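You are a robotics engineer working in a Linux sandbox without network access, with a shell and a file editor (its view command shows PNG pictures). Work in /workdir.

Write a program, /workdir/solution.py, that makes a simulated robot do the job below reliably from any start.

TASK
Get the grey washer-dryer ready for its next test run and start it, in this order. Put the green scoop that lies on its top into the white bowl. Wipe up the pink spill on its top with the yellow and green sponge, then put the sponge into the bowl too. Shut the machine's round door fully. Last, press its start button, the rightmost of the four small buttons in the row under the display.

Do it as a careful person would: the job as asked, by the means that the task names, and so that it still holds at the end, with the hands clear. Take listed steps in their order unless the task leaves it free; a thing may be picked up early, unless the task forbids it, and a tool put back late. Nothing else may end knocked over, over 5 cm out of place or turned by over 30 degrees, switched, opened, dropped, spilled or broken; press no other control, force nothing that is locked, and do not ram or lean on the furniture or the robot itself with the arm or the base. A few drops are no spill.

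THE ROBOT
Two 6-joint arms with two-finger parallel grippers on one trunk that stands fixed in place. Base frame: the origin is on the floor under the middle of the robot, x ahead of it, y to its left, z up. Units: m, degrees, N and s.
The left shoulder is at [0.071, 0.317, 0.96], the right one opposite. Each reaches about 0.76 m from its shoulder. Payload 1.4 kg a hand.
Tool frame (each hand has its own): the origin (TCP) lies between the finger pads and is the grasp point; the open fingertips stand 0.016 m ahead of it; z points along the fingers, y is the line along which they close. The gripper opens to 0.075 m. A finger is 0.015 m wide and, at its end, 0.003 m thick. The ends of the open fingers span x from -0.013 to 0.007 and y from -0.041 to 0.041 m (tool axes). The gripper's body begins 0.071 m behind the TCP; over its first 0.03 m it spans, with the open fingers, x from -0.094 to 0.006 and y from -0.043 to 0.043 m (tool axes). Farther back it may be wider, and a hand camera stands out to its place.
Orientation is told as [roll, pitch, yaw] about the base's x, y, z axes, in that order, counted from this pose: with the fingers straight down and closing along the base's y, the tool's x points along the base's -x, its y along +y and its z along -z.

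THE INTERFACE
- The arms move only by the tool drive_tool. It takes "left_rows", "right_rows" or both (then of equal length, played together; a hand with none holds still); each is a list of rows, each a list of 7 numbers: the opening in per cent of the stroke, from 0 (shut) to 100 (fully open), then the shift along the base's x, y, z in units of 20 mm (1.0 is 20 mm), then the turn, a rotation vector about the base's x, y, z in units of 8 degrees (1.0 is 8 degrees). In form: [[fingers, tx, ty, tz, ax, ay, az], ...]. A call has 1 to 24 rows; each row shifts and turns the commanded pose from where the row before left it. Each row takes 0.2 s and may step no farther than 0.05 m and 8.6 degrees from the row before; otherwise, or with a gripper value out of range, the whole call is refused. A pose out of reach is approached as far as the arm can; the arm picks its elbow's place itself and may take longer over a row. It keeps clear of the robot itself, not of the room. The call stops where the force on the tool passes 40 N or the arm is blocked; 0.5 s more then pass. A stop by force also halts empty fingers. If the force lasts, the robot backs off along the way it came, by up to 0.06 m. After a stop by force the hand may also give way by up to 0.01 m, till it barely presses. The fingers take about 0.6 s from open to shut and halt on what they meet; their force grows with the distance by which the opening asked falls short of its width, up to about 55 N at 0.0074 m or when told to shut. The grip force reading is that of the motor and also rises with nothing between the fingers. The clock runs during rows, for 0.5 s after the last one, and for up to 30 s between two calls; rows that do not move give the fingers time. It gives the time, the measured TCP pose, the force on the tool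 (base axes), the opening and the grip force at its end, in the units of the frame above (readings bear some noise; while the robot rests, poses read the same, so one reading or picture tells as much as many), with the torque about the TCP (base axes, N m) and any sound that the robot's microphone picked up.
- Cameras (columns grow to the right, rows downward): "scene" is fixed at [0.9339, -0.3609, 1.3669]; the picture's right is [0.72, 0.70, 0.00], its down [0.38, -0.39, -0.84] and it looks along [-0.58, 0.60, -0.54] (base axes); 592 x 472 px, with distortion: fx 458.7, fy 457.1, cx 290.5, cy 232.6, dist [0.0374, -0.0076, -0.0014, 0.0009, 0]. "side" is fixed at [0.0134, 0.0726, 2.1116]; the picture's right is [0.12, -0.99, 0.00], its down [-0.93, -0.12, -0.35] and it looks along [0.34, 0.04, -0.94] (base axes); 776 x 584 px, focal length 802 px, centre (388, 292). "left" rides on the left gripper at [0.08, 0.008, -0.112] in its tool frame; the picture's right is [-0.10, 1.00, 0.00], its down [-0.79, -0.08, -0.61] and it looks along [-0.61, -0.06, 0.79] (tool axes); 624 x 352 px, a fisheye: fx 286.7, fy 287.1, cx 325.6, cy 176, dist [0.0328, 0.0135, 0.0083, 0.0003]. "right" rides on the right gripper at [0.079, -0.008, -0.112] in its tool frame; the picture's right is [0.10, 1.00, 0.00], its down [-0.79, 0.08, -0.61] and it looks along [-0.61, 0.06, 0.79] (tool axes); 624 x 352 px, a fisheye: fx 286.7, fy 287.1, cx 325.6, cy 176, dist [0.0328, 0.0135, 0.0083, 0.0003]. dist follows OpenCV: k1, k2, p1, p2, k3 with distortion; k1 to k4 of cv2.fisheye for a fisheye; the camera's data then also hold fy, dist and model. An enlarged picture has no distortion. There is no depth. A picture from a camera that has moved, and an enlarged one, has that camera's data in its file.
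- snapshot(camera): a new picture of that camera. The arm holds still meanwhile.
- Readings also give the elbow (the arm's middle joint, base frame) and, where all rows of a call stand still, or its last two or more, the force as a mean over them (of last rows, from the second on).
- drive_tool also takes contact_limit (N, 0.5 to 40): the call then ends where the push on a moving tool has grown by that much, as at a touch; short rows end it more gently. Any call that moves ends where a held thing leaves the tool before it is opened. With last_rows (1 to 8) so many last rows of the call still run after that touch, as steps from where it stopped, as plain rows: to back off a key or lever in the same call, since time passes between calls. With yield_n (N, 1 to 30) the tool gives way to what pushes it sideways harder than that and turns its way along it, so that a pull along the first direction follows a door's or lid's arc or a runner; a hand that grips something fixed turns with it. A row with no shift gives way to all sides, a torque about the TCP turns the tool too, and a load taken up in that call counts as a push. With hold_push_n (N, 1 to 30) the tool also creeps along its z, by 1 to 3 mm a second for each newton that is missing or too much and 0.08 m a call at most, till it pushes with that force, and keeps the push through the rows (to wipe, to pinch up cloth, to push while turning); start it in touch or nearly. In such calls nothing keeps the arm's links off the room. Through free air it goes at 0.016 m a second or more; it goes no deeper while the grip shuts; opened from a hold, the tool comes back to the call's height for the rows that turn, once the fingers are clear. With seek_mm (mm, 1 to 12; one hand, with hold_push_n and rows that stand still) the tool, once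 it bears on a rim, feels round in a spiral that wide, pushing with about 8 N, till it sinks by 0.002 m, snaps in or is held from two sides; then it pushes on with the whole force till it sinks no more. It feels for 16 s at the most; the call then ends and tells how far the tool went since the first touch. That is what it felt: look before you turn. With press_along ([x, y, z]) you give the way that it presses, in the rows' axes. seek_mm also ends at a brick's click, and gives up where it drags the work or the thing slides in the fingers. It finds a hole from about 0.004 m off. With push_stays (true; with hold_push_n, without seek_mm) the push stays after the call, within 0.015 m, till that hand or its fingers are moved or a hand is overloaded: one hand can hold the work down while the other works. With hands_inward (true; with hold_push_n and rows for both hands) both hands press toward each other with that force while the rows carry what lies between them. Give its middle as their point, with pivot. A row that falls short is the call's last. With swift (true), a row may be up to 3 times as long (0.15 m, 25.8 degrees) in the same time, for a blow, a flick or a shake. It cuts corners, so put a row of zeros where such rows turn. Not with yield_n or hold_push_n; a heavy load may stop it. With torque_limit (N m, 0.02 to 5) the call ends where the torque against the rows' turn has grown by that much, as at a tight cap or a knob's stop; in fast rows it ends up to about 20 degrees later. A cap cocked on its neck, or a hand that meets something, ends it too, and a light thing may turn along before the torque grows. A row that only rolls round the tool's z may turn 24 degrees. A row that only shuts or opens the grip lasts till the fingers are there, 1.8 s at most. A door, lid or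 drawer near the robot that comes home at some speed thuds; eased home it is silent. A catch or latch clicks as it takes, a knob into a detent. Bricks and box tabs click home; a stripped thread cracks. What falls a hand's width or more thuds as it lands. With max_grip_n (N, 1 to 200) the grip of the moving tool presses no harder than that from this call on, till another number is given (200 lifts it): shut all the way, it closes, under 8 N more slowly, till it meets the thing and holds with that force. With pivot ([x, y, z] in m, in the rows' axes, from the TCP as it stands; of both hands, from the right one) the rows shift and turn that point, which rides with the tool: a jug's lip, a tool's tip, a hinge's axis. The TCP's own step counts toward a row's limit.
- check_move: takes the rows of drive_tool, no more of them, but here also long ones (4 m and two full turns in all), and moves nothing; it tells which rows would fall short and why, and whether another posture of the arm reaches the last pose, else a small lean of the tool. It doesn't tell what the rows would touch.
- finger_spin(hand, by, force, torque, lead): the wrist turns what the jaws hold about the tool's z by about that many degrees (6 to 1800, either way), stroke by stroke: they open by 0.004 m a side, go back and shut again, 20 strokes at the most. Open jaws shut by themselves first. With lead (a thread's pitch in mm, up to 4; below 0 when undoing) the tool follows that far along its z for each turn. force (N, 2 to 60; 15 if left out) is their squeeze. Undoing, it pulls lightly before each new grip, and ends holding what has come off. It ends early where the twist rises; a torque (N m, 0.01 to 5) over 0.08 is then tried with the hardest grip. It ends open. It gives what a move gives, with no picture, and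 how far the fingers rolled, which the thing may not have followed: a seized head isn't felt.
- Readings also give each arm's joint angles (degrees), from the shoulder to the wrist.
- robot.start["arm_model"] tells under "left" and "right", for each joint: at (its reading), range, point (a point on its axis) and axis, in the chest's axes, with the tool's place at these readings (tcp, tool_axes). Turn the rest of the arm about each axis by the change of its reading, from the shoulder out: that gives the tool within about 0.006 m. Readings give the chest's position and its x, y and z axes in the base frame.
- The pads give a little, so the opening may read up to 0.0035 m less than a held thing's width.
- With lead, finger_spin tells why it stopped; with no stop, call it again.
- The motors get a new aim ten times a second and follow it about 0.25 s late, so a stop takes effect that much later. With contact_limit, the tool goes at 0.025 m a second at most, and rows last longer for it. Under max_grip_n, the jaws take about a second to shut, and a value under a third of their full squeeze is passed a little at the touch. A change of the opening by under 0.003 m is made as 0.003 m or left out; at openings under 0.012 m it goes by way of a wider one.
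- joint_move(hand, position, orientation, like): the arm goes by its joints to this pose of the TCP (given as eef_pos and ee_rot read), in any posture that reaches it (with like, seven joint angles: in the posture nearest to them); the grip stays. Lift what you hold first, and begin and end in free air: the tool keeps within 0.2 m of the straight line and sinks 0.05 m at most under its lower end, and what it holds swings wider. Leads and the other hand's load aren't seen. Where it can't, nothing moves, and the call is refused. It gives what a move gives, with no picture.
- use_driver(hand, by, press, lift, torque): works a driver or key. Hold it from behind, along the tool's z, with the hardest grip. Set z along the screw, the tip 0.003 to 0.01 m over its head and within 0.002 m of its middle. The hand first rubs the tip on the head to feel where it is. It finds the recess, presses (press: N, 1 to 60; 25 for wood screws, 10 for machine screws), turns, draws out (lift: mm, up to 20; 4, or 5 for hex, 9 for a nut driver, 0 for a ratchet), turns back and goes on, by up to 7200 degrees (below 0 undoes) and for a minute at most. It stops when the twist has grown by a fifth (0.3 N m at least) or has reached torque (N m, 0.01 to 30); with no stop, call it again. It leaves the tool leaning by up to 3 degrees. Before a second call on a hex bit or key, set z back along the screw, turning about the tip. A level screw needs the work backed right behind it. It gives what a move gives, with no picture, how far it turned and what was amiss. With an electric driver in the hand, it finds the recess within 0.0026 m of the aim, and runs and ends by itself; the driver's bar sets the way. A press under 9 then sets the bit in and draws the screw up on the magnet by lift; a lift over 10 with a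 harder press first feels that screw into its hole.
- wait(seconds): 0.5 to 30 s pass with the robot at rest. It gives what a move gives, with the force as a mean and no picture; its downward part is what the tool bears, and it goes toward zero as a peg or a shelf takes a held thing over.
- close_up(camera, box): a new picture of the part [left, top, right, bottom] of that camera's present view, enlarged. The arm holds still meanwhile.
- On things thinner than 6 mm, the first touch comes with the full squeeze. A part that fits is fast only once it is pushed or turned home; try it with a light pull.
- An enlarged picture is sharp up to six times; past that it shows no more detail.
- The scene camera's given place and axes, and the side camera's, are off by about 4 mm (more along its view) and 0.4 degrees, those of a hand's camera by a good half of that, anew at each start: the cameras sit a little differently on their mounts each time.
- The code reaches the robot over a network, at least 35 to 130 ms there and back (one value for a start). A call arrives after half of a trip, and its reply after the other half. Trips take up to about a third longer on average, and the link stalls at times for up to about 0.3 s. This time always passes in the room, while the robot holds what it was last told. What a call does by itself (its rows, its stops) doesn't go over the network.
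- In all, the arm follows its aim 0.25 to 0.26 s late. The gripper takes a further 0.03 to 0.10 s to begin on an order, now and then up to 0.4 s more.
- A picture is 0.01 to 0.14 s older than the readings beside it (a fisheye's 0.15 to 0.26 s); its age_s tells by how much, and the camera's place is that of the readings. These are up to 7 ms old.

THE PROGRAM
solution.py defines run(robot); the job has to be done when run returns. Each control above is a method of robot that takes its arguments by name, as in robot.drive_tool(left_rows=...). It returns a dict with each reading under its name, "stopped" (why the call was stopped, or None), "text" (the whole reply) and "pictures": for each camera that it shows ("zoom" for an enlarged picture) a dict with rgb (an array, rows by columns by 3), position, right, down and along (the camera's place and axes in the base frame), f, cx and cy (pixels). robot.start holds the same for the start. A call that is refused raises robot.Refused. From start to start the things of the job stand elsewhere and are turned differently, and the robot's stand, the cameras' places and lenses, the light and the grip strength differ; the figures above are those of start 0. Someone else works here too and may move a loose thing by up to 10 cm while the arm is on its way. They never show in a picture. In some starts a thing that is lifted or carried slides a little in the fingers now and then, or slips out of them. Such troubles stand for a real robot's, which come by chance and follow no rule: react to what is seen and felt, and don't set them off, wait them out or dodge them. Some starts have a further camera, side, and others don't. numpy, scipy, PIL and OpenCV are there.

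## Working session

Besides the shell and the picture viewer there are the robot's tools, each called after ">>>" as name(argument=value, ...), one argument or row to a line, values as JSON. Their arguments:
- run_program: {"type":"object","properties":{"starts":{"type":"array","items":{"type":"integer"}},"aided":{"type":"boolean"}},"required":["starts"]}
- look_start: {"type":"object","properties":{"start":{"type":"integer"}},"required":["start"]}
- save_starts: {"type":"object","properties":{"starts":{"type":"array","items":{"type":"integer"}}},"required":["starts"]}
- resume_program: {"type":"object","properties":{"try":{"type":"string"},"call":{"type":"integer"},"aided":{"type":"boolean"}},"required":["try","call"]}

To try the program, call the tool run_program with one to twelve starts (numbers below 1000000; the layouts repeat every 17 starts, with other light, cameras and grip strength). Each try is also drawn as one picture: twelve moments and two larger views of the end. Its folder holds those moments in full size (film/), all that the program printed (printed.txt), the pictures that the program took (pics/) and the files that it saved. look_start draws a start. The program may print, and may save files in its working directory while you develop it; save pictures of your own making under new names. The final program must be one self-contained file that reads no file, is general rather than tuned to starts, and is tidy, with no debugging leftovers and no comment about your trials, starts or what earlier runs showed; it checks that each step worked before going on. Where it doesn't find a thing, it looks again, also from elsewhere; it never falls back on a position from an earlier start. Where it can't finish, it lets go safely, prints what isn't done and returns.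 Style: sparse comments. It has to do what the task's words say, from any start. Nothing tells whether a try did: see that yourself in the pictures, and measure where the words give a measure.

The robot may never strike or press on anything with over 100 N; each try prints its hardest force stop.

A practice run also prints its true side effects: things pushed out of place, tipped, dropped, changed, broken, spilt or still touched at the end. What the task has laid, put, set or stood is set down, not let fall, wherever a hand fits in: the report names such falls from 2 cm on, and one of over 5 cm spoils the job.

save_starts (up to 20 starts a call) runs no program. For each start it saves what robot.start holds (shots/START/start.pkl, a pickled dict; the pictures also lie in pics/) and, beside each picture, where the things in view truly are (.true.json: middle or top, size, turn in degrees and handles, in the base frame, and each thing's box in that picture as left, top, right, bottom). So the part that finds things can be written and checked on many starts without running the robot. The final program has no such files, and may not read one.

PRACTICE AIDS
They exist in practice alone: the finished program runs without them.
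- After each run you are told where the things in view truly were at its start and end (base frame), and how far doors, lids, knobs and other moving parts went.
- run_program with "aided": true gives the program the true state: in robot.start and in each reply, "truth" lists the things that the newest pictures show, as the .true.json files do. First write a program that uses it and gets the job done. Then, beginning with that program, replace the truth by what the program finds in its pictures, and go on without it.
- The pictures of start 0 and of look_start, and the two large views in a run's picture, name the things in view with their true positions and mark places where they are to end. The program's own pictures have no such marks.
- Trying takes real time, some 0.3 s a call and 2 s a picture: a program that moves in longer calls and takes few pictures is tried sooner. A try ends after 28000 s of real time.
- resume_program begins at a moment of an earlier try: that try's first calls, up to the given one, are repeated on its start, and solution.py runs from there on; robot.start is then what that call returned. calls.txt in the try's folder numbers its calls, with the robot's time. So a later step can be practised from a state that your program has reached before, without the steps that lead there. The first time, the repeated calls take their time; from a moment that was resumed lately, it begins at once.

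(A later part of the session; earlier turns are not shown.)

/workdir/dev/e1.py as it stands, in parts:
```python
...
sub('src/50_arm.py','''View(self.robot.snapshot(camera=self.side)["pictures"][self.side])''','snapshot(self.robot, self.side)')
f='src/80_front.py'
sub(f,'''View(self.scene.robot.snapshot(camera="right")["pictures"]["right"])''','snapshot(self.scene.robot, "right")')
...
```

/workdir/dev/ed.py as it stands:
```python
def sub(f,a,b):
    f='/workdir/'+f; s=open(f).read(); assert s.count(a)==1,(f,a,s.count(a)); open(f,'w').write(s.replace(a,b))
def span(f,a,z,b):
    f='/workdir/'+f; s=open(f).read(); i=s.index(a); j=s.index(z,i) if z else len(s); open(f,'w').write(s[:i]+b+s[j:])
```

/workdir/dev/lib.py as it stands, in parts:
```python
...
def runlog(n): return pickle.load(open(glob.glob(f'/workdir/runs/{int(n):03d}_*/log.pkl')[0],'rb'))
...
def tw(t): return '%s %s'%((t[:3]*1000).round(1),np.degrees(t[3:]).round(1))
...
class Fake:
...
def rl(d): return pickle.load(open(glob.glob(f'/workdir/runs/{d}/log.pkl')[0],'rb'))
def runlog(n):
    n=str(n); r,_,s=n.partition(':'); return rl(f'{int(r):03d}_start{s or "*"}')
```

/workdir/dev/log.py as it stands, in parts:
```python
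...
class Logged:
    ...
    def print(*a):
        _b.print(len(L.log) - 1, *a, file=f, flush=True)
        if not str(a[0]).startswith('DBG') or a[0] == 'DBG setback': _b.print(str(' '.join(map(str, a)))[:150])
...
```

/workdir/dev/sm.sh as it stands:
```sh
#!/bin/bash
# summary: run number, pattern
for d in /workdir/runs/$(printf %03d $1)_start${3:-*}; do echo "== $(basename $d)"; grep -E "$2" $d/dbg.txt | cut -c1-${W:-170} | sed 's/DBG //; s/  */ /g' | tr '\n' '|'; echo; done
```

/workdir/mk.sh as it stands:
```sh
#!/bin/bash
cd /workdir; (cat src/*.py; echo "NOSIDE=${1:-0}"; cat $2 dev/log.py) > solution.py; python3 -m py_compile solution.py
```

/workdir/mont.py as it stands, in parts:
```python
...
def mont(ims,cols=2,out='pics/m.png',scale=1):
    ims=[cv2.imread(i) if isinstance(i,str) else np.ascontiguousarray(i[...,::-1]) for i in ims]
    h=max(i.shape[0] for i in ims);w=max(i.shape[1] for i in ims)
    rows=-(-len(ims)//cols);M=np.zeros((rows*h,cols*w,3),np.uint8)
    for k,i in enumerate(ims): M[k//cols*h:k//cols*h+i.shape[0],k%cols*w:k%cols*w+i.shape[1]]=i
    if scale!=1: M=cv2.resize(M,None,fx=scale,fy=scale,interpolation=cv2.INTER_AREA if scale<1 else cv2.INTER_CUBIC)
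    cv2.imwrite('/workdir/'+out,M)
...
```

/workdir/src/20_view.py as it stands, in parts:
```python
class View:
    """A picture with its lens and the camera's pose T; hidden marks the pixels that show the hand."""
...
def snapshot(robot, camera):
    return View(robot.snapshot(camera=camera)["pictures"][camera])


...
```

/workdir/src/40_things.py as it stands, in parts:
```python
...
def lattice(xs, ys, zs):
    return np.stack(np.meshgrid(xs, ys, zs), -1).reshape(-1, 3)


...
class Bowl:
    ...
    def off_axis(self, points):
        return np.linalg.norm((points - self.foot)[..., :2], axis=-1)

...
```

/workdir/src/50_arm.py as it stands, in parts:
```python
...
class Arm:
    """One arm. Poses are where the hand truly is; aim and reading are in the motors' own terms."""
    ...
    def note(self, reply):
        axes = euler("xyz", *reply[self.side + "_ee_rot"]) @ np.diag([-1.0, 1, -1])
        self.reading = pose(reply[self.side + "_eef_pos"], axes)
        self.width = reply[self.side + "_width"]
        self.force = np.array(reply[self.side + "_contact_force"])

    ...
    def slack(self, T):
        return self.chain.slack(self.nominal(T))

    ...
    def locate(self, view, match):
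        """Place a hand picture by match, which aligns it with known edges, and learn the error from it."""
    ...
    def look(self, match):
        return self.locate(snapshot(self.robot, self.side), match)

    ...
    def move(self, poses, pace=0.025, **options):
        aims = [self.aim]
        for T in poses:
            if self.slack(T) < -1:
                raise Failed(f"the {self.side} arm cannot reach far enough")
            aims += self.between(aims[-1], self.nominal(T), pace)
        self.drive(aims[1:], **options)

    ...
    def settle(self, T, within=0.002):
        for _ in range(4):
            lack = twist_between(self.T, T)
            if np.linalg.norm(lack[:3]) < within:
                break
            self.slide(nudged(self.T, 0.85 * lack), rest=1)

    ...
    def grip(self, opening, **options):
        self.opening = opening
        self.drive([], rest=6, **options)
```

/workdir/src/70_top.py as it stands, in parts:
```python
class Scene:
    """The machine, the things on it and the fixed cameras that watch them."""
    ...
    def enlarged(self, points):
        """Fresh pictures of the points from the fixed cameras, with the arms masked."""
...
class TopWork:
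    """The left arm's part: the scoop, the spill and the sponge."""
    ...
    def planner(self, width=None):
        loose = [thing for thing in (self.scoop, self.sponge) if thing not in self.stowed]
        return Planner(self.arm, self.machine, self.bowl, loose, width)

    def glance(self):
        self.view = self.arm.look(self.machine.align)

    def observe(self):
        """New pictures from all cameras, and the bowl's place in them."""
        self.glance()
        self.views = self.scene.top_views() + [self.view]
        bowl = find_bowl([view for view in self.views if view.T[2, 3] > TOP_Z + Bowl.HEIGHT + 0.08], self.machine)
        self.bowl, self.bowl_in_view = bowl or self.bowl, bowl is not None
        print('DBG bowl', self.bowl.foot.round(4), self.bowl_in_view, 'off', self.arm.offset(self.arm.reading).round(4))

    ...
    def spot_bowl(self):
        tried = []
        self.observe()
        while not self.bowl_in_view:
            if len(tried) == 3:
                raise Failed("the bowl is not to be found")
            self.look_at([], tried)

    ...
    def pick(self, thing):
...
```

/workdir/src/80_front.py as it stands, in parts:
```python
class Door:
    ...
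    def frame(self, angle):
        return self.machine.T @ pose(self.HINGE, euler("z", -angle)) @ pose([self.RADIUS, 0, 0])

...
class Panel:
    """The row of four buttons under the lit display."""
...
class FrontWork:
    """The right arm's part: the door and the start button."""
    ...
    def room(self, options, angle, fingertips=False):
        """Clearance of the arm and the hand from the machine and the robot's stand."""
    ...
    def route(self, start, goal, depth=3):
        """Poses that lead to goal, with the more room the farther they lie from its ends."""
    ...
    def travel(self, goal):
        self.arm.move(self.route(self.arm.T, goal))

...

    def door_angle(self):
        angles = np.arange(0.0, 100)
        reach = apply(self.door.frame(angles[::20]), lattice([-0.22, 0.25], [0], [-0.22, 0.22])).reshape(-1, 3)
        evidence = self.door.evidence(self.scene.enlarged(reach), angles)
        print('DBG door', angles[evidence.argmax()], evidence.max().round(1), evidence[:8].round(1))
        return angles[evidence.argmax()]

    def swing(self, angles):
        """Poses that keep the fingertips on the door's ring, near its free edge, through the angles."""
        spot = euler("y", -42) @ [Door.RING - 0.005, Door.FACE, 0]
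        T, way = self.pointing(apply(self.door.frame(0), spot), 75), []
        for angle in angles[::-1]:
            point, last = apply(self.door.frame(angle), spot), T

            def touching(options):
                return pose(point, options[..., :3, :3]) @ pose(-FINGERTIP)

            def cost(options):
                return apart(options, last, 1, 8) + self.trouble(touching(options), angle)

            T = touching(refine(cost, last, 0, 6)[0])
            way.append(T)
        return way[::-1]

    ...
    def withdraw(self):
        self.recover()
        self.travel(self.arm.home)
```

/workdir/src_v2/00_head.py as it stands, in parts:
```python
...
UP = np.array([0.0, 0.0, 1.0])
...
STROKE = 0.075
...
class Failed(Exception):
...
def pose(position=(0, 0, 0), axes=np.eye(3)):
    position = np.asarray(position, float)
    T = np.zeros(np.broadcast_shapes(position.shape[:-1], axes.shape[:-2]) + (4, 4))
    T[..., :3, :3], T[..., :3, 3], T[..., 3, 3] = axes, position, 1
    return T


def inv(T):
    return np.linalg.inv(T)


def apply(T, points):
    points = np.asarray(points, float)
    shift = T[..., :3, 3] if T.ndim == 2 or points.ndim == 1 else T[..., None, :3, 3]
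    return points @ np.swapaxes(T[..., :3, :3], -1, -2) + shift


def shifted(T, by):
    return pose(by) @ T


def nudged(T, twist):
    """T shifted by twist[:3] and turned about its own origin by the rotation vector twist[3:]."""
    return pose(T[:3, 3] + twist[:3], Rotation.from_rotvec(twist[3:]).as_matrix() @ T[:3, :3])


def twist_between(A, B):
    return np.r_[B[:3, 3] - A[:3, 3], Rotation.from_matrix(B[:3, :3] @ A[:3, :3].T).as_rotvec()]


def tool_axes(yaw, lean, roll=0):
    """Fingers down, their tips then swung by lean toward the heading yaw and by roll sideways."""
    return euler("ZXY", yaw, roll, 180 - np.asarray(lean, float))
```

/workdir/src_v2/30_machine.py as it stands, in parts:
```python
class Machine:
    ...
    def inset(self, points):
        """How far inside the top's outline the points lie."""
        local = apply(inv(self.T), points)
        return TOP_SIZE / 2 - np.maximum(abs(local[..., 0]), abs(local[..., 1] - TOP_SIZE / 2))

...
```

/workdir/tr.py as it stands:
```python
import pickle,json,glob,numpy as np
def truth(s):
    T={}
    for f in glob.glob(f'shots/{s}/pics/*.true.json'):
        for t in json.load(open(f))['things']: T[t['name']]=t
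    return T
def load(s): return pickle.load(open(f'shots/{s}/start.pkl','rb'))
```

```bash
cd /workdir && cat > dev/c5.py <<'E'
from lib import *
import builtins
for d in sorted(glob.glob('runs/008*')+glob.glob('runs/009*')+glob.glob('runs/011*')):
    L=rl(os.path.basename(d)); c=[int(l.split()[0]) for l in open(d+'/dbg.txt') if 'DBG panel True' in l][0]
    st=dict(L[0][2]); sc=Scene(Fake(st)); out=os.path.basename(d)
    for pre in (0,1):
        arm=Arm(Fake(st),'right')
        if pre: arm.locate(View(st['pictures']['right']),sc.machine.align)
        arm.note(L[c-1][2]); T0=arm.T; arm.locate(View(L[c][2]['pictures']['right']),Panel(sc.machine).align); out+=' | '+tw(twist_between(T0,arm.T))
    print(out)
E
python3 dev/c5.py
```

```text
008_start2 | [ 10.9 -12.6 -21.9] [-1.   3.   0.4] | [  2.7  -8.2 -21.5] [-2.9  0.6  1.9]
008_start3 | [-4.2  0.6  1.2] [ 2.3  2.  -0.5] | [-4.5 -2.7 -4.6] [-0.8  0.3  0.8]
008_start4 | [-10.6   7.2  12.1] [ 1.7 -0.5 -1.3] | [-9.7  1.4 -0.2] [0.5 0.3 0.1]
008_start5 | [  2.6  -8.3 -17.8] [-1.7  1.7 -0.4] | [  4.1  -5.5 -13.8] [-1.6  0.7  1.3]
008_start6 | [-8.8  4.   6.5] [ 3.5  2.1 -2.1] | [-13.1   6.8   7.4] [ 1.5  0.1 -0. ]
008_start7 | [-1.5 -1.6  4.2] [-3.1 -3.2  0.2] | [-0.1 -4.7 -4.3] [-1.4 -0.6 -0.1]
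009_start10 | [-11.7  -1.4   6.7] [-1.5 -2.   1.5] | [-6.6 -9.4 -5.2] [-2.  -0.6  0.1]
009_start11 | [-13.5  -7.3  12.8] [-1.1 -2.2  2.2] | [ -7.7 -16.5  -1.9] [-2.4 -0.6  0.5]
009_start12 | [-6.6 -0.3  4.6] [ 0.  -0.5 -0.5] | [-5.3 -2.8  0.1] [-0.4 -0.1  0.1]
009_start13 | [-3.  -1.7  0.2] [1.  1.2 1.1] | [-6.7 -7.4 -9.8] [-1.5  0.6  1.4]
009_start14 | [  2.8  -0.3 -11.2] [-0.9  0.8 -2. ] | [-0.8  4.8 -7.1] [-0.4  0.2  0.5]
009_start16 | [ 2.2  1.3 -9. ] [-2.2 -0.7 -0.3] | [  6.3  -0.1 -11. ] [-1.8 -0.6  0. ]
009_start8 | [-10.7   3.5  17.1] [ 0.  -2.2  1.3] | [-4.7 -6.1  3.1] [-0.5 -0.5 -0.3]
009_start9 | [-10.9   2.5  14.2] [ 1.6 -0.7  0.6] | [-13.   -2.1   0.8] [0.2 0.7 1.1]
011_start10 | [-12.   -2.3   6.8] [-1.6 -2.1  1.6] | [-6.1 -9.3 -4.6] [-2.3 -0.6  0.5]
011_start12 | [-5.7 -0.2  4.6] [ 0.1 -0.4  0.1] | [-4.5 -2.2  0.4] [-0.5 -0.   0.4]
011_start18 | [ 3.7 -3.7 -9.1] [ 0.   1.7 -0.7] | [ 3.  -5.  -9.8] [-1.4  0.2  0.7]
011_start29 | [-1.6  2.1  4.6] [ 0.2 -0.6 -0.1] | [-4.4 -0.3 -2.5] [-0.5  0.1  0.5]
011_start32 | [-0.3  1.8 -4.6] [-2.2 -1.3 -0.8] | [-1.   2.8 -6.6] [-1.1 -0.3  0.2]
011_start46 | [-9.9  1.5  4.8] [-0.  -0.4  0.4] | [-5.6 -2.3  1.6] [-0.2 -0.   0.2]
```

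```bash
cd /workdir/dev && cat > e2.py <<'E'
from ed import *
f='src/80_front.py'
span(f,'''    def door_angle(self):''','''    def swing(''','''    def door_angle(self):
        """The widest angle at which the pictures may show the door."""
        angles = np.arange(0.0, 100)
        reach = apply(self.door.frame(angles[::20]), lattice([-0.22, 0.25], [0], [-0.22, 0.22])).reshape(-1, 3)
        for shift in ([0, 0, 0], [0, 0.07, 0.04], [0, 0.14, 0.07]):
            self.travel(shifted(self.arm.home, shift))
            evidence = self.door.evidence(self.scene.enlarged(reach) + [self.arm.look(self.machine.align)], angles)
            peaks = (evidence == ndimage.maximum_filter1d(evidence, 15)) & (evidence > max(0.75 * evidence.max(), 25))
            print('DBG door', angles[peaks], evidence[peaks].round(1))
            if peaks.any():
                return angles[peaks].max()
        raise Failed("the door is not to be found")

''')
E
python3 e2.py; cat > ex5.py <<'E'

# practice harness: emulated troubles
import random as _rnd
_real_run = run
class Trouble:
    def __init__(s, r, plan):
        s.r, s.start, s.Refused, s.plan, s.top, s.n = r, r.start, r.Refused, plan, None, {}
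    def __getattr__(s, n): return getattr(s.r, n)
    def drive_tool(s, **k):
        held = s.top and s.top.arm.held
        rows = k.get('left_rows')
        if held and rows and rows[0][0] == 0 and np.abs(np.array(rows)[:, 1:]).sum() > 0:
            before = s.n.get(held.name, 0); s.n[held.name] = before + len(rows); at = s.plan.get(held.name, -1)
            if before <= at < before + len(rows):
                o = s.r.drive_tool(left_rows=rows[:at - before + 1])
                s.r.drive_tool(left_rows=[[min(100, 100 * (o['left_width'] + held.release) / STROKE)] + [0] * 6] * 3)
                o = s.r.drive_tool(left_rows=[[0] * 7] * 2)
                print('DBG setback', '(emulated drop of', held.name, 'at', o['left_eef_pos'], ')')
                return dict(o, stopped='the held thing left the tool')
        return s.r.drive_tool(**k)
def rearrange(robot, which, rnd):
    top = TopWork(Scene(robot)); arm, M = top.arm, top.machine; top.spot_bowl()
    if which == 'bowl':
        d = M.T[:3, :3] @ rnd.choice([[0.08, -0.03, 0], [0.04, 0.045, 0], [0.0, -0.07, 0], [-0.03, -0.05, 0], [0.07, 0.05, 0]])
        a = top.bowl.foot - arm.chain.base; yaw = np.degrees(np.arctan2(a[1], a[0])); A = tool_axes(yaw, 25)
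        G = pose(top.bowl.foot + 0.085 * A[:, 1] + 0.085 * UP, A)
        arm.move(top.planner().route(shifted(G, 0.07 * UP))); top.glance(); arm.move([G], pace=0.01); arm.settle(G); arm.grip(0, max_grip_n=20)
        arm.move([shifted(G, d)], pace=0.006); arm.grip(0.05); arm.move([shifted(G, d + 0.08 * UP)], pace=0.01); arm.grip(STROKE); top.observe()
    else:
        t = getattr(top, which); top.spot(t); top.pick(t); top.observe()
        for _ in range(300):
            a = rnd.uniform(0, 7); d = rnd.uniform(0.06, 0.1) * np.array([np.cos(a), np.sin(a), 0]); X = nudged(t.T, np.r_[d, 0, 0, rnd.uniform(-.8, .8)]); P = apply(X, t.points); G = X @ inv(arm.in_hand)
            if M.inset(P).min() > 0.02 and top.bowl.off_axis(P).min() > 0.105 and arm.slack(G) > 8 and top.planner(0.075).room(G, top=False) > 0.01: break
        arm.move(top.planner().route(shifted(G, -0.003 * UP)), pace=0.012); arm.grip(STROKE); arm.held = t.T = None
    top.withdraw(); arm.move([arm.home])
    print('DBG setback', '(rearranged', which, (d @ M.T[:3, :3]).round(2), ')')
    o = robot.wait(seconds=1)
    return dict(robot.start, **{k: v for k, v in o.items() if k.startswith(('left_', 'right_'))}, pictures={c: robot.snapshot(camera=c)['pictures'][c] for c in robot.start['pictures']})
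def run(robot):
    rnd = _rnd.Random(int(robot.start['pictures']['scene']['rgb'].sum()) + SEED)
    plan = MODE(rnd)
    T = Trouble(robot, plan)
    if plan.get('move'): T.start = rearrange(robot, plan['move'], rnd)
    init = TopWork.__init__
    def hooked(self, scene): init(self, scene); T.top = self
    TopWork.__init__ = hooked
    if plan.get('mislead'):
        spot, done = TopWork.spot, []
        def misled(self, thing):
            spot(self, thing)
            if thing.name == plan['mislead'] and not done:
                done.append(1); thing.T = shifted(thing.T, [rnd.uniform(-.05, 0), rnd.uniform(.02, .05), 0])
        TopWork.spot = misled
    if not plan.get('front'):
        FrontWork.shut_door = FrontWork.press_start = FrontWork.withdraw = lambda self: None
    _real_run(T)
E
cat > m1.py <<'E'
SEED = 0
def MODE(r): return dict(scoop=r.randrange(3, 45), sponge=r.randrange(3, 150))
E
cd .. && ./mk.sh 1 "dev/m1.py dev/ex5.py"; python3 - <<'E'
import sys; sys.path.insert(0,'dev')
from lib import *
L=runlog('11:18'); print([(i,len(k['left_rows'])) for i,(n,k,r) in enumerate(L) if 'left_rows' in k and k['left_rows'][0][0]==0])
E
```

```text
[(21, 6), (23, 7), (25, 15), (30, 19), (35, 23), (36, 6), (62, 6), (64, 8), (66, 24), (67, 15), (68, 9), (69, 24), (70, 10), (71, 4), (72, 6), (73, 9), (74, 24), (75, 12), (76, 4), (78, 24), (79, 10), (83, 2), (88, 15), (93, 21), (94, 5)]
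```

>>> run_program(
  starts=[19,20,21,27,34],
)

```text
start 19: the program ran to its end; ended at 188 s after 123 calls; force stops 0; side effects: scoop was dropped, not set down; powder scoop was let fall 15 cm into its place; picture: runs/012_start19/film.png
truly, at the start (base frame, m): powder scoop middle [0.651, 0.51, 0.866], turned -45.0 degrees; weighing bowl middle [0.626, 0.337, 0.902], turned -45.0 degrees; sponge middle [0.393, 0.528, 0.868]; grey washer-dryer door middle [0.338, 0.228, 0.552], turned to 25.0 degrees (shut 0.0, open 135.0); grey washer-dryer start button middle [0.44, 0.249, 0.784], slid to -0.0 (shut 0.0, open 0.002); grey washer-dryer program dial middle [0.312, 0.363, 0.797], turned to 45.0 degrees (shut 0.0, open 315.0); grey washer-dryer prewash button middle [0.416, 0.273, 0.784], slid to -0.0 (shut 0.0, open 0.002); slim washer temperature dial middle [-0.149, 0.881, 0.762], turned to 30.0 degrees (shut -90.0, open 90.0)
truly, at the end (base frame, m): powder scoop middle [0.642, 0.349, 0.865], turned -82.0 degrees; weighing bowl middle [0.63, 0.34, 0.902], turned -47.0 degrees; sponge middle [0.623, 0.334, 0.888]; grey washer-dryer door middle [0.338, 0.228, 0.552], turned to 25.0 degrees (shut 0.0, open 135.0); grey washer-dryer start button middle [0.44, 0.249, 0.784], slid to -0.0 (shut 0.0, open 0.002); grey washer-dryer power button middle [0.28, 0.408, 0.817], slid to -0.0 (shut 0.0, open 0.002); grey washer-dryer program dial middle [0.312, 0.363, 0.797], turned to 45.0 degrees (shut 0.0, open 315.0); grey washer-dryer delay button middle [0.367, 0.321, 0.784], slid to -0.0 (shut 0.0, open 0.002); masking tape strip middle [0.401, 0.289, 0.831], turned -45.0 degrees; grey washer-dryer rinse plus button middle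 [0.392, 0.297, 0.784], slid to -0.0 (shut 0.0, open 0.002)
truly, parts that move: grey washer-dryer door turns from 0 (shut) to 135 (open) degrees: 25 at the start, 25 to 25 on the way, 25 at the end; grey washer-dryer start button slides from 0 (shut) to 2 (open) mm: -0 at the start, -0 to -0 on the way, -0 at the end; grey washer-dryer program dial turns from 0 (shut) to 315 (open) degrees: 45 at the start, 45 to 45 on the way, 45 at the end; grey washer-dryer prewash button slides from 0 (shut) to 2 (open) mm: -0 at the start, -0 to -0 on the way, -0 at the end; slim washer temperature dial turns from -90 (shut) to 90 (open) degrees: 30 at the start, 30 to 30 on the way, 30 at the end; grey washer-dryer power button slides from 0 (shut) to 2 (open) mm: -0 at the start, -0 to -0 on the way, -0 at the end; grey washer-dryer delay button slides from 0 (shut) to 2 (open) mm: -0 at the start, -0 to -0 on the way, -0 at the end; grey washer-dryer rinse plus button slides from 0 (shut) to 2 (open) mm: -0 at the start, -0 to -0 on the way, -0 at the end
DBG setback (emulated drop of scoop at [0.6414, 0.4037, 1.0348] )
DBG setback the held thing left the tool
DBG setback (emulated drop of sponge at [0.4199, 0.4555, 0.8774] )
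DBG setback the held thing left the tool

start 20: the program ran to its end; ended at 233 s after 150 calls; force stops 0; side effects: scoop was dropped, not set down; powder scoop was let fall 14 cm into its place; picture: runs/012_start20/film.png
truly, at the start (base frame, m): powder scoop middle [0.581, 0.51, 0.866], turned -45.0 degrees; weighing bowl middle [0.556, 0.337, 0.902], turned -45.0 degrees; sponge middle [0.322, 0.528, 0.868]; grey washer-dryer door middle [0.267, 0.228, 0.552], turned to 25.0 degrees (shut 0.0, open 135.0); grey washer-dryer start button middle [0.369, 0.249, 0.784], slid to -0.0 (shut 0.0, open 0.002); grey washer-dryer power button middle [0.209, 0.408, 0.817], slid to -0.0 (shut 0.0, open 0.002); grey washer-dryer program dial middle [0.241, 0.363, 0.797], turned to 45.0 degrees (shut 0.0, open 315.0); grey washer-dryer delay button middle [0.297, 0.321, 0.784], slid to -0.0 (shut 0.0, open 0.002); masking tape strip middle [0.33, 0.289, 0.831], turned -45.0 degrees; grey washer-dryer rinse plus button middle [0.321, 0.297, 0.784], slid to -0.0 (shut 0.0, open 0.002); grey washer-dryer prewash button middle [0.345, 0.273, 0.784], slid to -0.0 (shut 0.0, open 0.002)
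truly, at the end (base frame, m): powder scoop middle [0.547, 0.344, 0.865], turned 20.0 degrees; weighing bowl middle [0.556, 0.337, 0.902], turned -45.0 degrees; sponge middle [0.566, 0.33, 0.888]; grey washer-dryer door middle [0.267, 0.228, 0.552], turned to 25.0 degrees (shut 0.0, open 135.0); grey washer-dryer start button middle [0.369, 0.249, 0.784], slid to -0.0 (shut 0.0, open 0.002); grey washer-dryer power button middle [0.209, 0.408, 0.817], slid to -0.0 (shut 0.0, open 0.002); grey washer-dryer program dial middle [0.241, 0.363, 0.797], turned to 45.0 degrees (shut 0.0, open 315.0); grey washer-dryer delay button middle [0.297, 0.321, 0.784], slid to -0.0 (shut 0.0, open 0.002); masking tape strip middle [0.33, 0.289, 0.831], turned -45.0 degrees; grey washer-dryer rinse plus button middle [0.321, 0.297, 0.784], slid to -0.0 (shut 0.0, open 0.002); grey washer-dryer prewash button middle [0.345, 0.273, 0.784], slid to -0.0 (shut 0.0, open 0.002)
truly, parts that move: grey washer-dryer door turns from 0 (shut) to 135 (open) degrees: 25 at the start, 25 to 25 on the way, 25 at the end; grey washer-dryer start button slides from 0 (shut) to 2 (open) mm: -0 at the start, -0 to -0 on the way, -0 at the end; grey washer-dryer power button slides from 0 (shut) to 2 (open) mm: -0 at the start, -0 to -0 on the way, -0 at the end; grey washer-dryer program dial turns from 0 (shut) to 315 (open) degrees: 45 at the start, 45 to 45 on the way, 45 at the end; grey washer-dryer delay button slides from 0 (shut) to 2 (open) mm: -0 at the start, -0 to -0 on the way, -0 at the end; grey washer-dryer rinse plus button slides from 0 (shut) to 2 (open) mm: -0 at the start, -0 to -0 on the way, -0 at the end; grey washer-dryer prewash button slides from 0 (shut) to 2 (open) mm: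 -0 at the start, -0 to -0 on the way, -0 at the end; grey washer-dryer spin dial turns from -90 (shut) to 90 (open) degrees: 30 at the start, 30 to 30 on the way, 30 at the end
DBG setback (emulated drop of scoop at [0.5591, 0.3435, 1.0185] )
DBG setback the held thing left the tool
DBG setback (emulated drop of sponge at [0.433, 0.4776, 0.8713] )
DBG setback the held thing left the tool
DBG setback the sponge slid in the fingers

start 21: the program ran to its end; ended at 103 s after 77 calls; force stops 0; side effects: scoop was dropped, not set down; sponge was laid on the spill, not wiped over it; powder scoop was let fall 13 cm into its place; picture: runs/012_start21/film.png
truly, at the start (base frame, m): powder scoop middle [0.651, 0.51, 0.866], turned -45.0 degrees; weighing bowl middle [0.626, 0.337, 0.902], turned -45.0 degrees; sponge middle [0.393, 0.528, 0.868]; grey washer-dryer door middle [0.338, 0.228, 0.552], turned to 25.0 degrees (shut 0.0, open 135.0); grey washer-dryer start button middle [0.44, 0.249, 0.784], slid to -0.0 (shut 0.0, open 0.002); grey washer-dryer power button middle [0.28, 0.408, 0.817], slid to -0.0 (shut 0.0, open 0.002); grey washer-dryer program dial middle [0.312, 0.363, 0.797], turned to 45.0 degrees (shut 0.0, open 315.0); grey washer-dryer delay button middle [0.367, 0.321, 0.784], slid to -0.0 (shut 0.0, open 0.002); grey washer-dryer rinse plus button middle [0.392, 0.297, 0.784], slid to -0.0 (shut 0.0, open 0.002); masking tape strip middle [0.401, 0.289, 0.831], turned -45.0 degrees; grey washer-dryer prewash button middle [0.416, 0.273, 0.784], slid to -0.0 (shut 0.0, open 0.002); slim washer temperature dial middle [-0.149, 0.881, 0.762], turned to 30.0 degrees (shut -90.0, open 90.0)
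truly, at the end (base frame, m): powder scoop middle [0.728, 0.678, 0.867], turned -41.0 degrees; weighing bowl middle [0.626, 0.337, 0.902], turned -45.0 degrees; sponge middle [0.393, 0.528, 0.868]; grey washer-dryer door middle [0.338, 0.228, 0.552], turned to 25.0 degrees (shut 0.0, open 135.0); grey washer-dryer start button middle [0.44, 0.249, 0.784], slid to -0.0 (shut 0.0, open 0.002); grey washer-dryer power button middle [0.28, 0.408, 0.817], slid to -0.0 (shut 0.0, open 0.002); grey washer-dryer program dial middle [0.312, 0.363, 0.797], turned to 45.0 degrees (shut 0.0, open 315.0); grey washer-dryer delay button middle [0.367, 0.321, 0.784], slid to -0.0 (shut 0.0, open 0.002); masking tape strip middle [0.401, 0.289, 0.831], turned -45.0 degrees; grey washer-dryer rinse plus button middle [0.392, 0.297, 0.784], slid to -0.0 (shut 0.0, open 0.002)
truly, parts that move: grey washer-dryer door turns from 0 (shut) to 135 (open) degrees: 25 at the start, 25 to 25 on the way, 25 at the end; grey washer-dryer start button slides from 0 (shut) to 2 (open) mm: -0 at the start, -0 to -0 on the way, -0 at the end; grey washer-dryer power button slides from 0 (shut) to 2 (open) mm: -0 at the start, -0 to -0 on the way, -0 at the end; grey washer-dryer program dial turns from 0 (shut) to 315 (open) degrees: 45 at the start, 45 to 45 on the way, 45 at the end; grey washer-dryer delay button slides from 0 (shut) to 2 (open) mm: -0 at the start, -0 to -0 on the way, -0 at the end; grey washer-dryer rinse plus button slides from 0 (shut) to 2 (open) mm: -0 at the start, -0 to -0 on the way, -0 at the end; grey washer-dryer prewash button slides from 0 (shut) to 2 (open) mm: -0 at the start, -0 to -0 on the way, -0 at the end; slim washer temperature dial turns from -90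 (shut) to 90 (open) degrees: 30 at the start, 30 to 30 on the way, 30 at the end
DBG setback (emulated drop of scoop at [0.6476, 0.503, 1.0542] )
DBG setback the held thing left the tool
DBG setback there is no way to grasp the scoop
DBG setback there is no way to grasp the scoop
DBG setback there is no way to grasp the scoop
DBG setback there is no way to grasp the scoop
DBG setback there is no way to grasp the scoop
DBG setback there is no way to grasp the scoop
Not done: scoop into the bowl, wipe up the spill, sponge into the bowl, shut the door, press start (there is no way to grasp the scoop).

start 27: the program ran to its end; ended at 236 s after 164 calls; force stops 0; side effects: scoop was dropped, not set down; powder scoop was let fall 13 cm into its place; picture: runs/012_start27/film.png
truly, at the start (base frame, m): powder scoop middle [0.687, 0.474, 0.866], turned -45.0 degrees; weighing bowl middle [0.662, 0.301, 0.902], turned -45.0 degrees; sponge middle [0.429, 0.492, 0.868]; grey washer-dryer door middle [0.373, 0.192, 0.552], turned to 25.0 degrees (shut 0.0, open 135.0); grey washer-dryer start button middle [0.475, 0.213, 0.784], slid to -0.0 (shut 0.0, open 0.002); grey washer-dryer power button middle [0.315, 0.373, 0.817], slid to -0.0 (shut 0.0, open 0.002); grey washer-dryer program dial middle [0.347, 0.327, 0.797], turned to 45.0 degrees (shut 0.0, open 315.0); grey washer-dryer delay button middle [0.403, 0.285, 0.784], slid to -0.0 (shut 0.0, open 0.002); grey washer-dryer rinse plus button middle [0.427, 0.261, 0.784], slid to -0.0 (shut 0.0, open 0.002); masking tape strip middle [0.436, 0.254, 0.831], turned -45.0 degrees; slim washer temperature dial middle [-0.113, 0.846, 0.762], turned to 30.0 degrees (shut -90.0, open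 90.0); grey washer-dryer prewash button middle [0.451, 0.237, 0.784], slid to -0.0 (shut 0.0, open 0.002)
truly, at the end (base frame, m): powder scoop middle [0.655, 0.311, 0.871], turned -115.0 degrees; weighing bowl middle [0.662, 0.303, 0.902], turned -45.0 degrees; sponge middle [0.676, 0.299, 0.892]; grey washer-dryer door middle [0.373, 0.192, 0.552], turned to 25.0 degrees (shut 0.0, open 135.0); grey washer-dryer start button middle [0.475, 0.213, 0.784], slid to -0.0 (shut 0.0, open 0.002); grey washer-dryer power button middle [0.315, 0.373, 0.817], slid to -0.0 (shut 0.0, open 0.002); grey washer-dryer program dial middle [0.347, 0.327, 0.797], turned to 45.0 degrees (shut 0.0, open 315.0); grey washer-dryer delay button middle [0.403, 0.285, 0.784], slid to -0.0 (shut 0.0, open 0.002)
truly, parts that move: grey washer-dryer door turns from 0 (shut) to 135 (open) degrees: 25 at the start, 25 to 25 on the way, 25 at the end; grey washer-dryer start button slides from 0 (shut) to 2 (open) mm: -0 at the start, -0 to -0 on the way, -0 at the end; grey washer-dryer power button slides from 0 (shut) to 2 (open) mm: -0 at the start, -0 to -0 on the way, -0 at the end; grey washer-dryer program dial turns from 0 (shut) to 315 (open) degrees: 45 at the start, 45 to 45 on the way, 45 at the end; grey washer-dryer delay button slides from 0 (shut) to 2 (open) mm: -0 at the start, -0 to -0 on the way, -0 at the end; grey washer-dryer rinse plus button slides from 0 (shut) to 2 (open) mm: -0 at the start, -0 to -0 on the way, -0 at the end; slim washer temperature dial turns from -90 (shut) to 90 (open) degrees: 30 at the start, 30 to 30 on the way, 30 at the end; grey washer-dryer prewash button slides from 0 (shut) to 2 (open) mm: -0 at the start, -0 to -0 on the way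, -0 at the end
DBG setback (emulated drop of scoop at [0.6785, 0.3755, 1.0565] )
DBG setback the held thing left the tool
DBG setback (emulated drop of sponge at [0.4686, 0.3252, 0.9507] )
DBG setback the held thing left the tool
DBG setback the sponge slid in the fingers

start 34: the program ran to its end; ended at 282 s after 168 calls; force stops 0; side effects: none; picture: runs/012_start34/film.png
truly, at the start (base frame, m): powder scoop middle [0.651, 0.439, 0.866], turned -45.0 degrees; weighing bowl middle [0.626, 0.266, 0.902], turned -45.0 degrees; sponge middle [0.393, 0.457, 0.868]; grey washer-dryer door middle [0.338, 0.157, 0.552], turned to 25.0 degrees (shut 0.0, open 135.0); grey washer-dryer start button middle [0.44, 0.178, 0.784], slid to -0.0 (shut 0.0, open 0.002); grey washer-dryer program dial middle [0.312, 0.292, 0.797], turned to 45.0 degrees (shut 0.0, open 315.0); grey washer-dryer delay button middle [0.367, 0.25, 0.784], slid to -0.0 (shut 0.0, open 0.002); grey washer-dryer drum light button middle [0.527, 0.091, 0.814], slid to -0.0 (shut 0.0, open 0.002); grey washer-dryer rinse plus button middle [0.392, 0.226, 0.784], slid to -0.0 (shut 0.0, open 0.002); masking tape strip middle [0.401, 0.219, 0.831], turned -45.0 degrees; grey washer-dryer spin dial middle [0.486, 0.121, 0.796], turned to 30.0 degrees (shut -90.0, open 90.0); slim washer temperature dial middle [-0.149, 0.81, 0.762], turned to 30.0 degrees (shut -90.0, open 90.0)
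truly, at the end (base frame, m): powder scoop middle [0.644, 0.275, 0.865], turned -77.0 degrees; weighing bowl middle [0.627, 0.266, 0.902], turned -45.0 degrees; sponge middle [0.624, 0.258, 0.887]; grey washer-dryer door middle [0.338, 0.157, 0.552], turned to 25.0 degrees (shut 0.0, open 135.0); grey washer-dryer start button middle [0.44, 0.178, 0.784], slid to -0.0 (shut 0.0, open 0.002); grey washer-dryer power button middle [0.28, 0.338, 0.817], slid to -0.0 (shut 0.0, open 0.002); grey washer-dryer program dial middle [0.312, 0.292, 0.797], turned to 45.0 degrees (shut 0.0, open 315.0); grey washer-dryer drum light button middle [0.527, 0.091, 0.814], slid to -0.0 (shut 0.0, open 0.002); grey washer-dryer spin dial middle [0.486, 0.121, 0.796], turned to 30.0 degrees (shut -90.0, open 90.0); grey washer-dryer delay button middle [0.367, 0.25, 0.784], slid to -0.0 (shut 0.0, open 0.002)
truly, parts that move: grey washer-dryer door turns from 0 (shut) to 135 (open) degrees: 25 at the start, 25 to 25 on the way, 25 at the end; grey washer-dryer start button slides from 0 (shut) to 2 (open) mm: -0 at the start, -0 to -0 on the way, -0 at the end; grey washer-dryer program dial turns from 0 (shut) to 315 (open) degrees: 45 at the start, 45 to 45 on the way, 45 at the end; grey washer-dryer delay button slides from 0 (shut) to 2 (open) mm: -0 at the start, -0 to -0 on the way, -0 at the end; grey washer-dryer drum light button slides from 0 (shut) to 2 (open) mm: -0 at the start, -0 to -0 on the way, -0 at the end; grey washer-dryer rinse plus button slides from 0 (shut) to 2 (open) mm: -0 at the start, -0 to -0 on the way, -0 at the end; grey washer-dryer spin dial turns from -90 (shut) to 90 (open) degrees: 30 at the start, 30 to 30 on the way, 30 at the end; slim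 washer temperature dial turns from -90 (shut) to 90 (open) degrees: 30 at the start, 30 to 30 on the way, 30 at the end
DBG setback (emulated drop of scoop at [0.6519, 0.4368, 0.9618] )
DBG setback the held thing left the tool
DBG setback (emulated drop of sponge at [0.5154, 0.423, 0.8847] )
DBG setback the held thing left the tool
```

```bash
cd /workdir && W=100 dev/sm.sh 12 'hold|refit|setback|placed'; grep -h support runs/012*/dbg.txt | awk '{print $4}' | sort | head -5 | tr '\n' ' '
```

```text
== 012_start19
25 hold 0.0151 0.97|27 hold 0.0151 0.96|32 setback (emulated drop of scoop at [0.6414, 0.4037, 1.0348] )|32 setback the held thing left the tool|34 hold 0.0008 0.0|34 refit 0 [ 0.0147 0.0023 -0.0086 0.1782 -0.8513 0.0719]|66 hold 0.0397 0.87|74 setback (emulated drop of sponge at [0.4199, 0.4555, 0.8774] )|74 setback the held thing left the tool|76 hold 0.0409 0.87|93 hold 0.0393 0.86|99 hold 0.0393 0.89|103 hold 0.0393 0.87|108 hold 0.0393 0.87|112 hold 0.0393 0.88|116 placed [ 0.0018 0.0009 0.0063 0.0009 -0.0143 0.0039] [5.6 0.5 2.8] [0.629 0.3432 0.8948|
== 012_start20
25 hold 0.015 0.99|27 hold 0.015 0.97|32 setback (emulated drop of scoop at [0.5591, 0.3435, 1.0185] )|32 setback the held thing left the tool|34 hold 0.0003 0.0|34 refit 0 [ 0.0084 0.0022 -0.0104 0.2165 -0.8454 -0.0005]|66 hold 0.0405 0.84|80 setback (emulated drop of sponge at [0.433, 0.4776, 0.8713] )|80 setback the held thing left the tool|82 hold 0.0432 0.9|98 hold 0.043 0.88|104 hold 0.043 0.92|108 hold 0.043 0.91|113 hold 0.043 0.91|117 hold 0.043 0.66|117 refit 0.92 [-0.0076 0.003 -0.0082 0.0002 0.7438 0.1434]|119 setback the sponge slid in the fingers|121 hold 0.043 0.98|127 hold 0.043 0.68|127 refit 0.95 [ 0.0035 -0.0008 0.0067 0.1386 -0.6042 -0.0649]|131 hold 0.043 0.95|136 hold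 0.043 0.96|140 hold 0.043 0.38|140 refit 0.7 [ 0.0043 0.0009 -0.0013 0.0443 0.5076 0.0624]|144 placed [ 0.0044 0.0013 0.0079 0.0052 -0.02 -0.0005] [ 0. -0.1 3.4] [0.5518 0.3284 0.8|
== 012_start21
21 hold 0.0148 0.96|24 setback (emulated drop of scoop at [0.6476, 0.503, 1.0542] )|24 setback the held thing left the tool|26 hold 0.0 0.0|26 refit 0 [ 0.0172 -0.0051 -0.0041 -0.2797 -0.8076 -0.1761]|35 setback there is no way to grasp the scoop|43 setback there is no way to grasp the scoop|51 setback there is no way to grasp the scoop|59 setback there is no way to grasp the scoop|67 setback there is no way to grasp the scoop|75 setback there is no way to grasp the scoop|
== 012_start27
25 hold 0.0153 0.99|27 hold 0.0153 0.82|32 setback (emulated drop of scoop at [0.6785, 0.3755, 1.0565] )|32 setback the held thing left the tool|34 hold 0.0 0.0|34 refit 0 [ 0.0138 0.0018 -0.0083 0.1743 -0.8492 0.1003]|67 hold 0.0412 0.86|73 setback (emulated drop of sponge at [0.4686, 0.3252, 0.9507] )|73 setback the held thing left the tool|75 hold 0.0 0.21|75 refit 0.97 [-0.0017 -0.0031 -0.067 -0.011 -0.0196 -0.0704]|98 hold 0.0424 0.89|112 hold 0.0424 0.88|118 hold 0.0424 0.9|122 hold 0.0424 0.9|127 hold 0.0424 0.9|131 hold 0.0424 0.44|131 refit 0.84 [ 0.0073 -0.0032 -0.0054 0.0145 0.5416 -0.0814]|133 setback the sponge slid in the fingers|135 hold 0.0424 0.98|140 hold 0.0424 0.44|140 refit 0.94 [-0.0083 0.0014 -0.0015 -0.0701 -0.3831 0.0226]|144 hold 0.0424 0.99|149 hold 0.0424 0.99|153 hold 0.0424 0.0|153 refit 0.01 [ 0.0084 -0.0005 0.0052 0.1775 0.128 -0.0803]|157 placed [ 0.0034 -0.0001 0.0079 0.0052 -0.0254 -0.0012] [6.1 0. 2.8] [0.6745 0.2961 0.8966|
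== 012_start34
20 hold 0.0154 0.99|23 setback (emulated drop of scoop at [0.6519, 0.4368, 0.9618] )|23 setback the held thing left the tool|25 hold 0.0 0.05|25 refit 0.69 [ 0.0089 -0.0086 -0.0535 -0.6744 0.755 -0.4105]|53 hold 0.0154 0.98|55 hold 0.0154 0.24|55 refit 0.98 [ 0.0232 -0.0063 -0.0193 -0.3485 -0.9857 -0.1036]|59 hold 0.0154 0.9|64 hold 0.0154 0.9|68 hold 0.0154 0.9|72 placed [ 0.0016 0.0011 0.012 0.0093 -0.0212 0.0013] [ 0.1 -0.7 3.2] [0.6257 0.2711 0.89|105 hold 0.04 0.85|119 setback (emulated drop of sponge at [0.5154, 0.423, 0.8847] )|119 setback the held thing left the tool|121 hold 0.0396 0.76|121 refit 0.93 [-0.0014 0.0039 -0.0102 0.1468 0.0611 0.0409]|139 hold 0.0341 0.82|145 hold 0.0341 0.83|149 hold 0.0341 0.84|154 hold 0.0341 0.83|158 hold 0.0341 0.06|158 refit 0.07 [-0.0077 0.0019 0.0005 0.0954 0.4253 -0.0303]|162 placed [ 0.0028 0.0002 0.007 -0.0041 -0.0219 -0.004 ] [ 6. -0.2 3.2] [0.6262 0.2626 0.8|
0.45 0.47 0.47 0.47 0.48 
```

```bash
cd /workdir && python3 - <<'E'
import sys; sys.path.insert(0,'dev')
from lib import *
ims=[]
for r,cs in (('12:20',(113,117,127)),('12:27',(131,153)),('12:34',(53,55,158))):
    L=runlog(r)
    for c in cs:
        im=cv2.resize(L[c][2]['pictures']['left']['rgb'],(400,226)); cv2.putText(im,f'{r} {c}',(3,16),0,.55,(255,0,0),2); ims.append(im)
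mont(ims,4)
E
```

```text
(no output)
```

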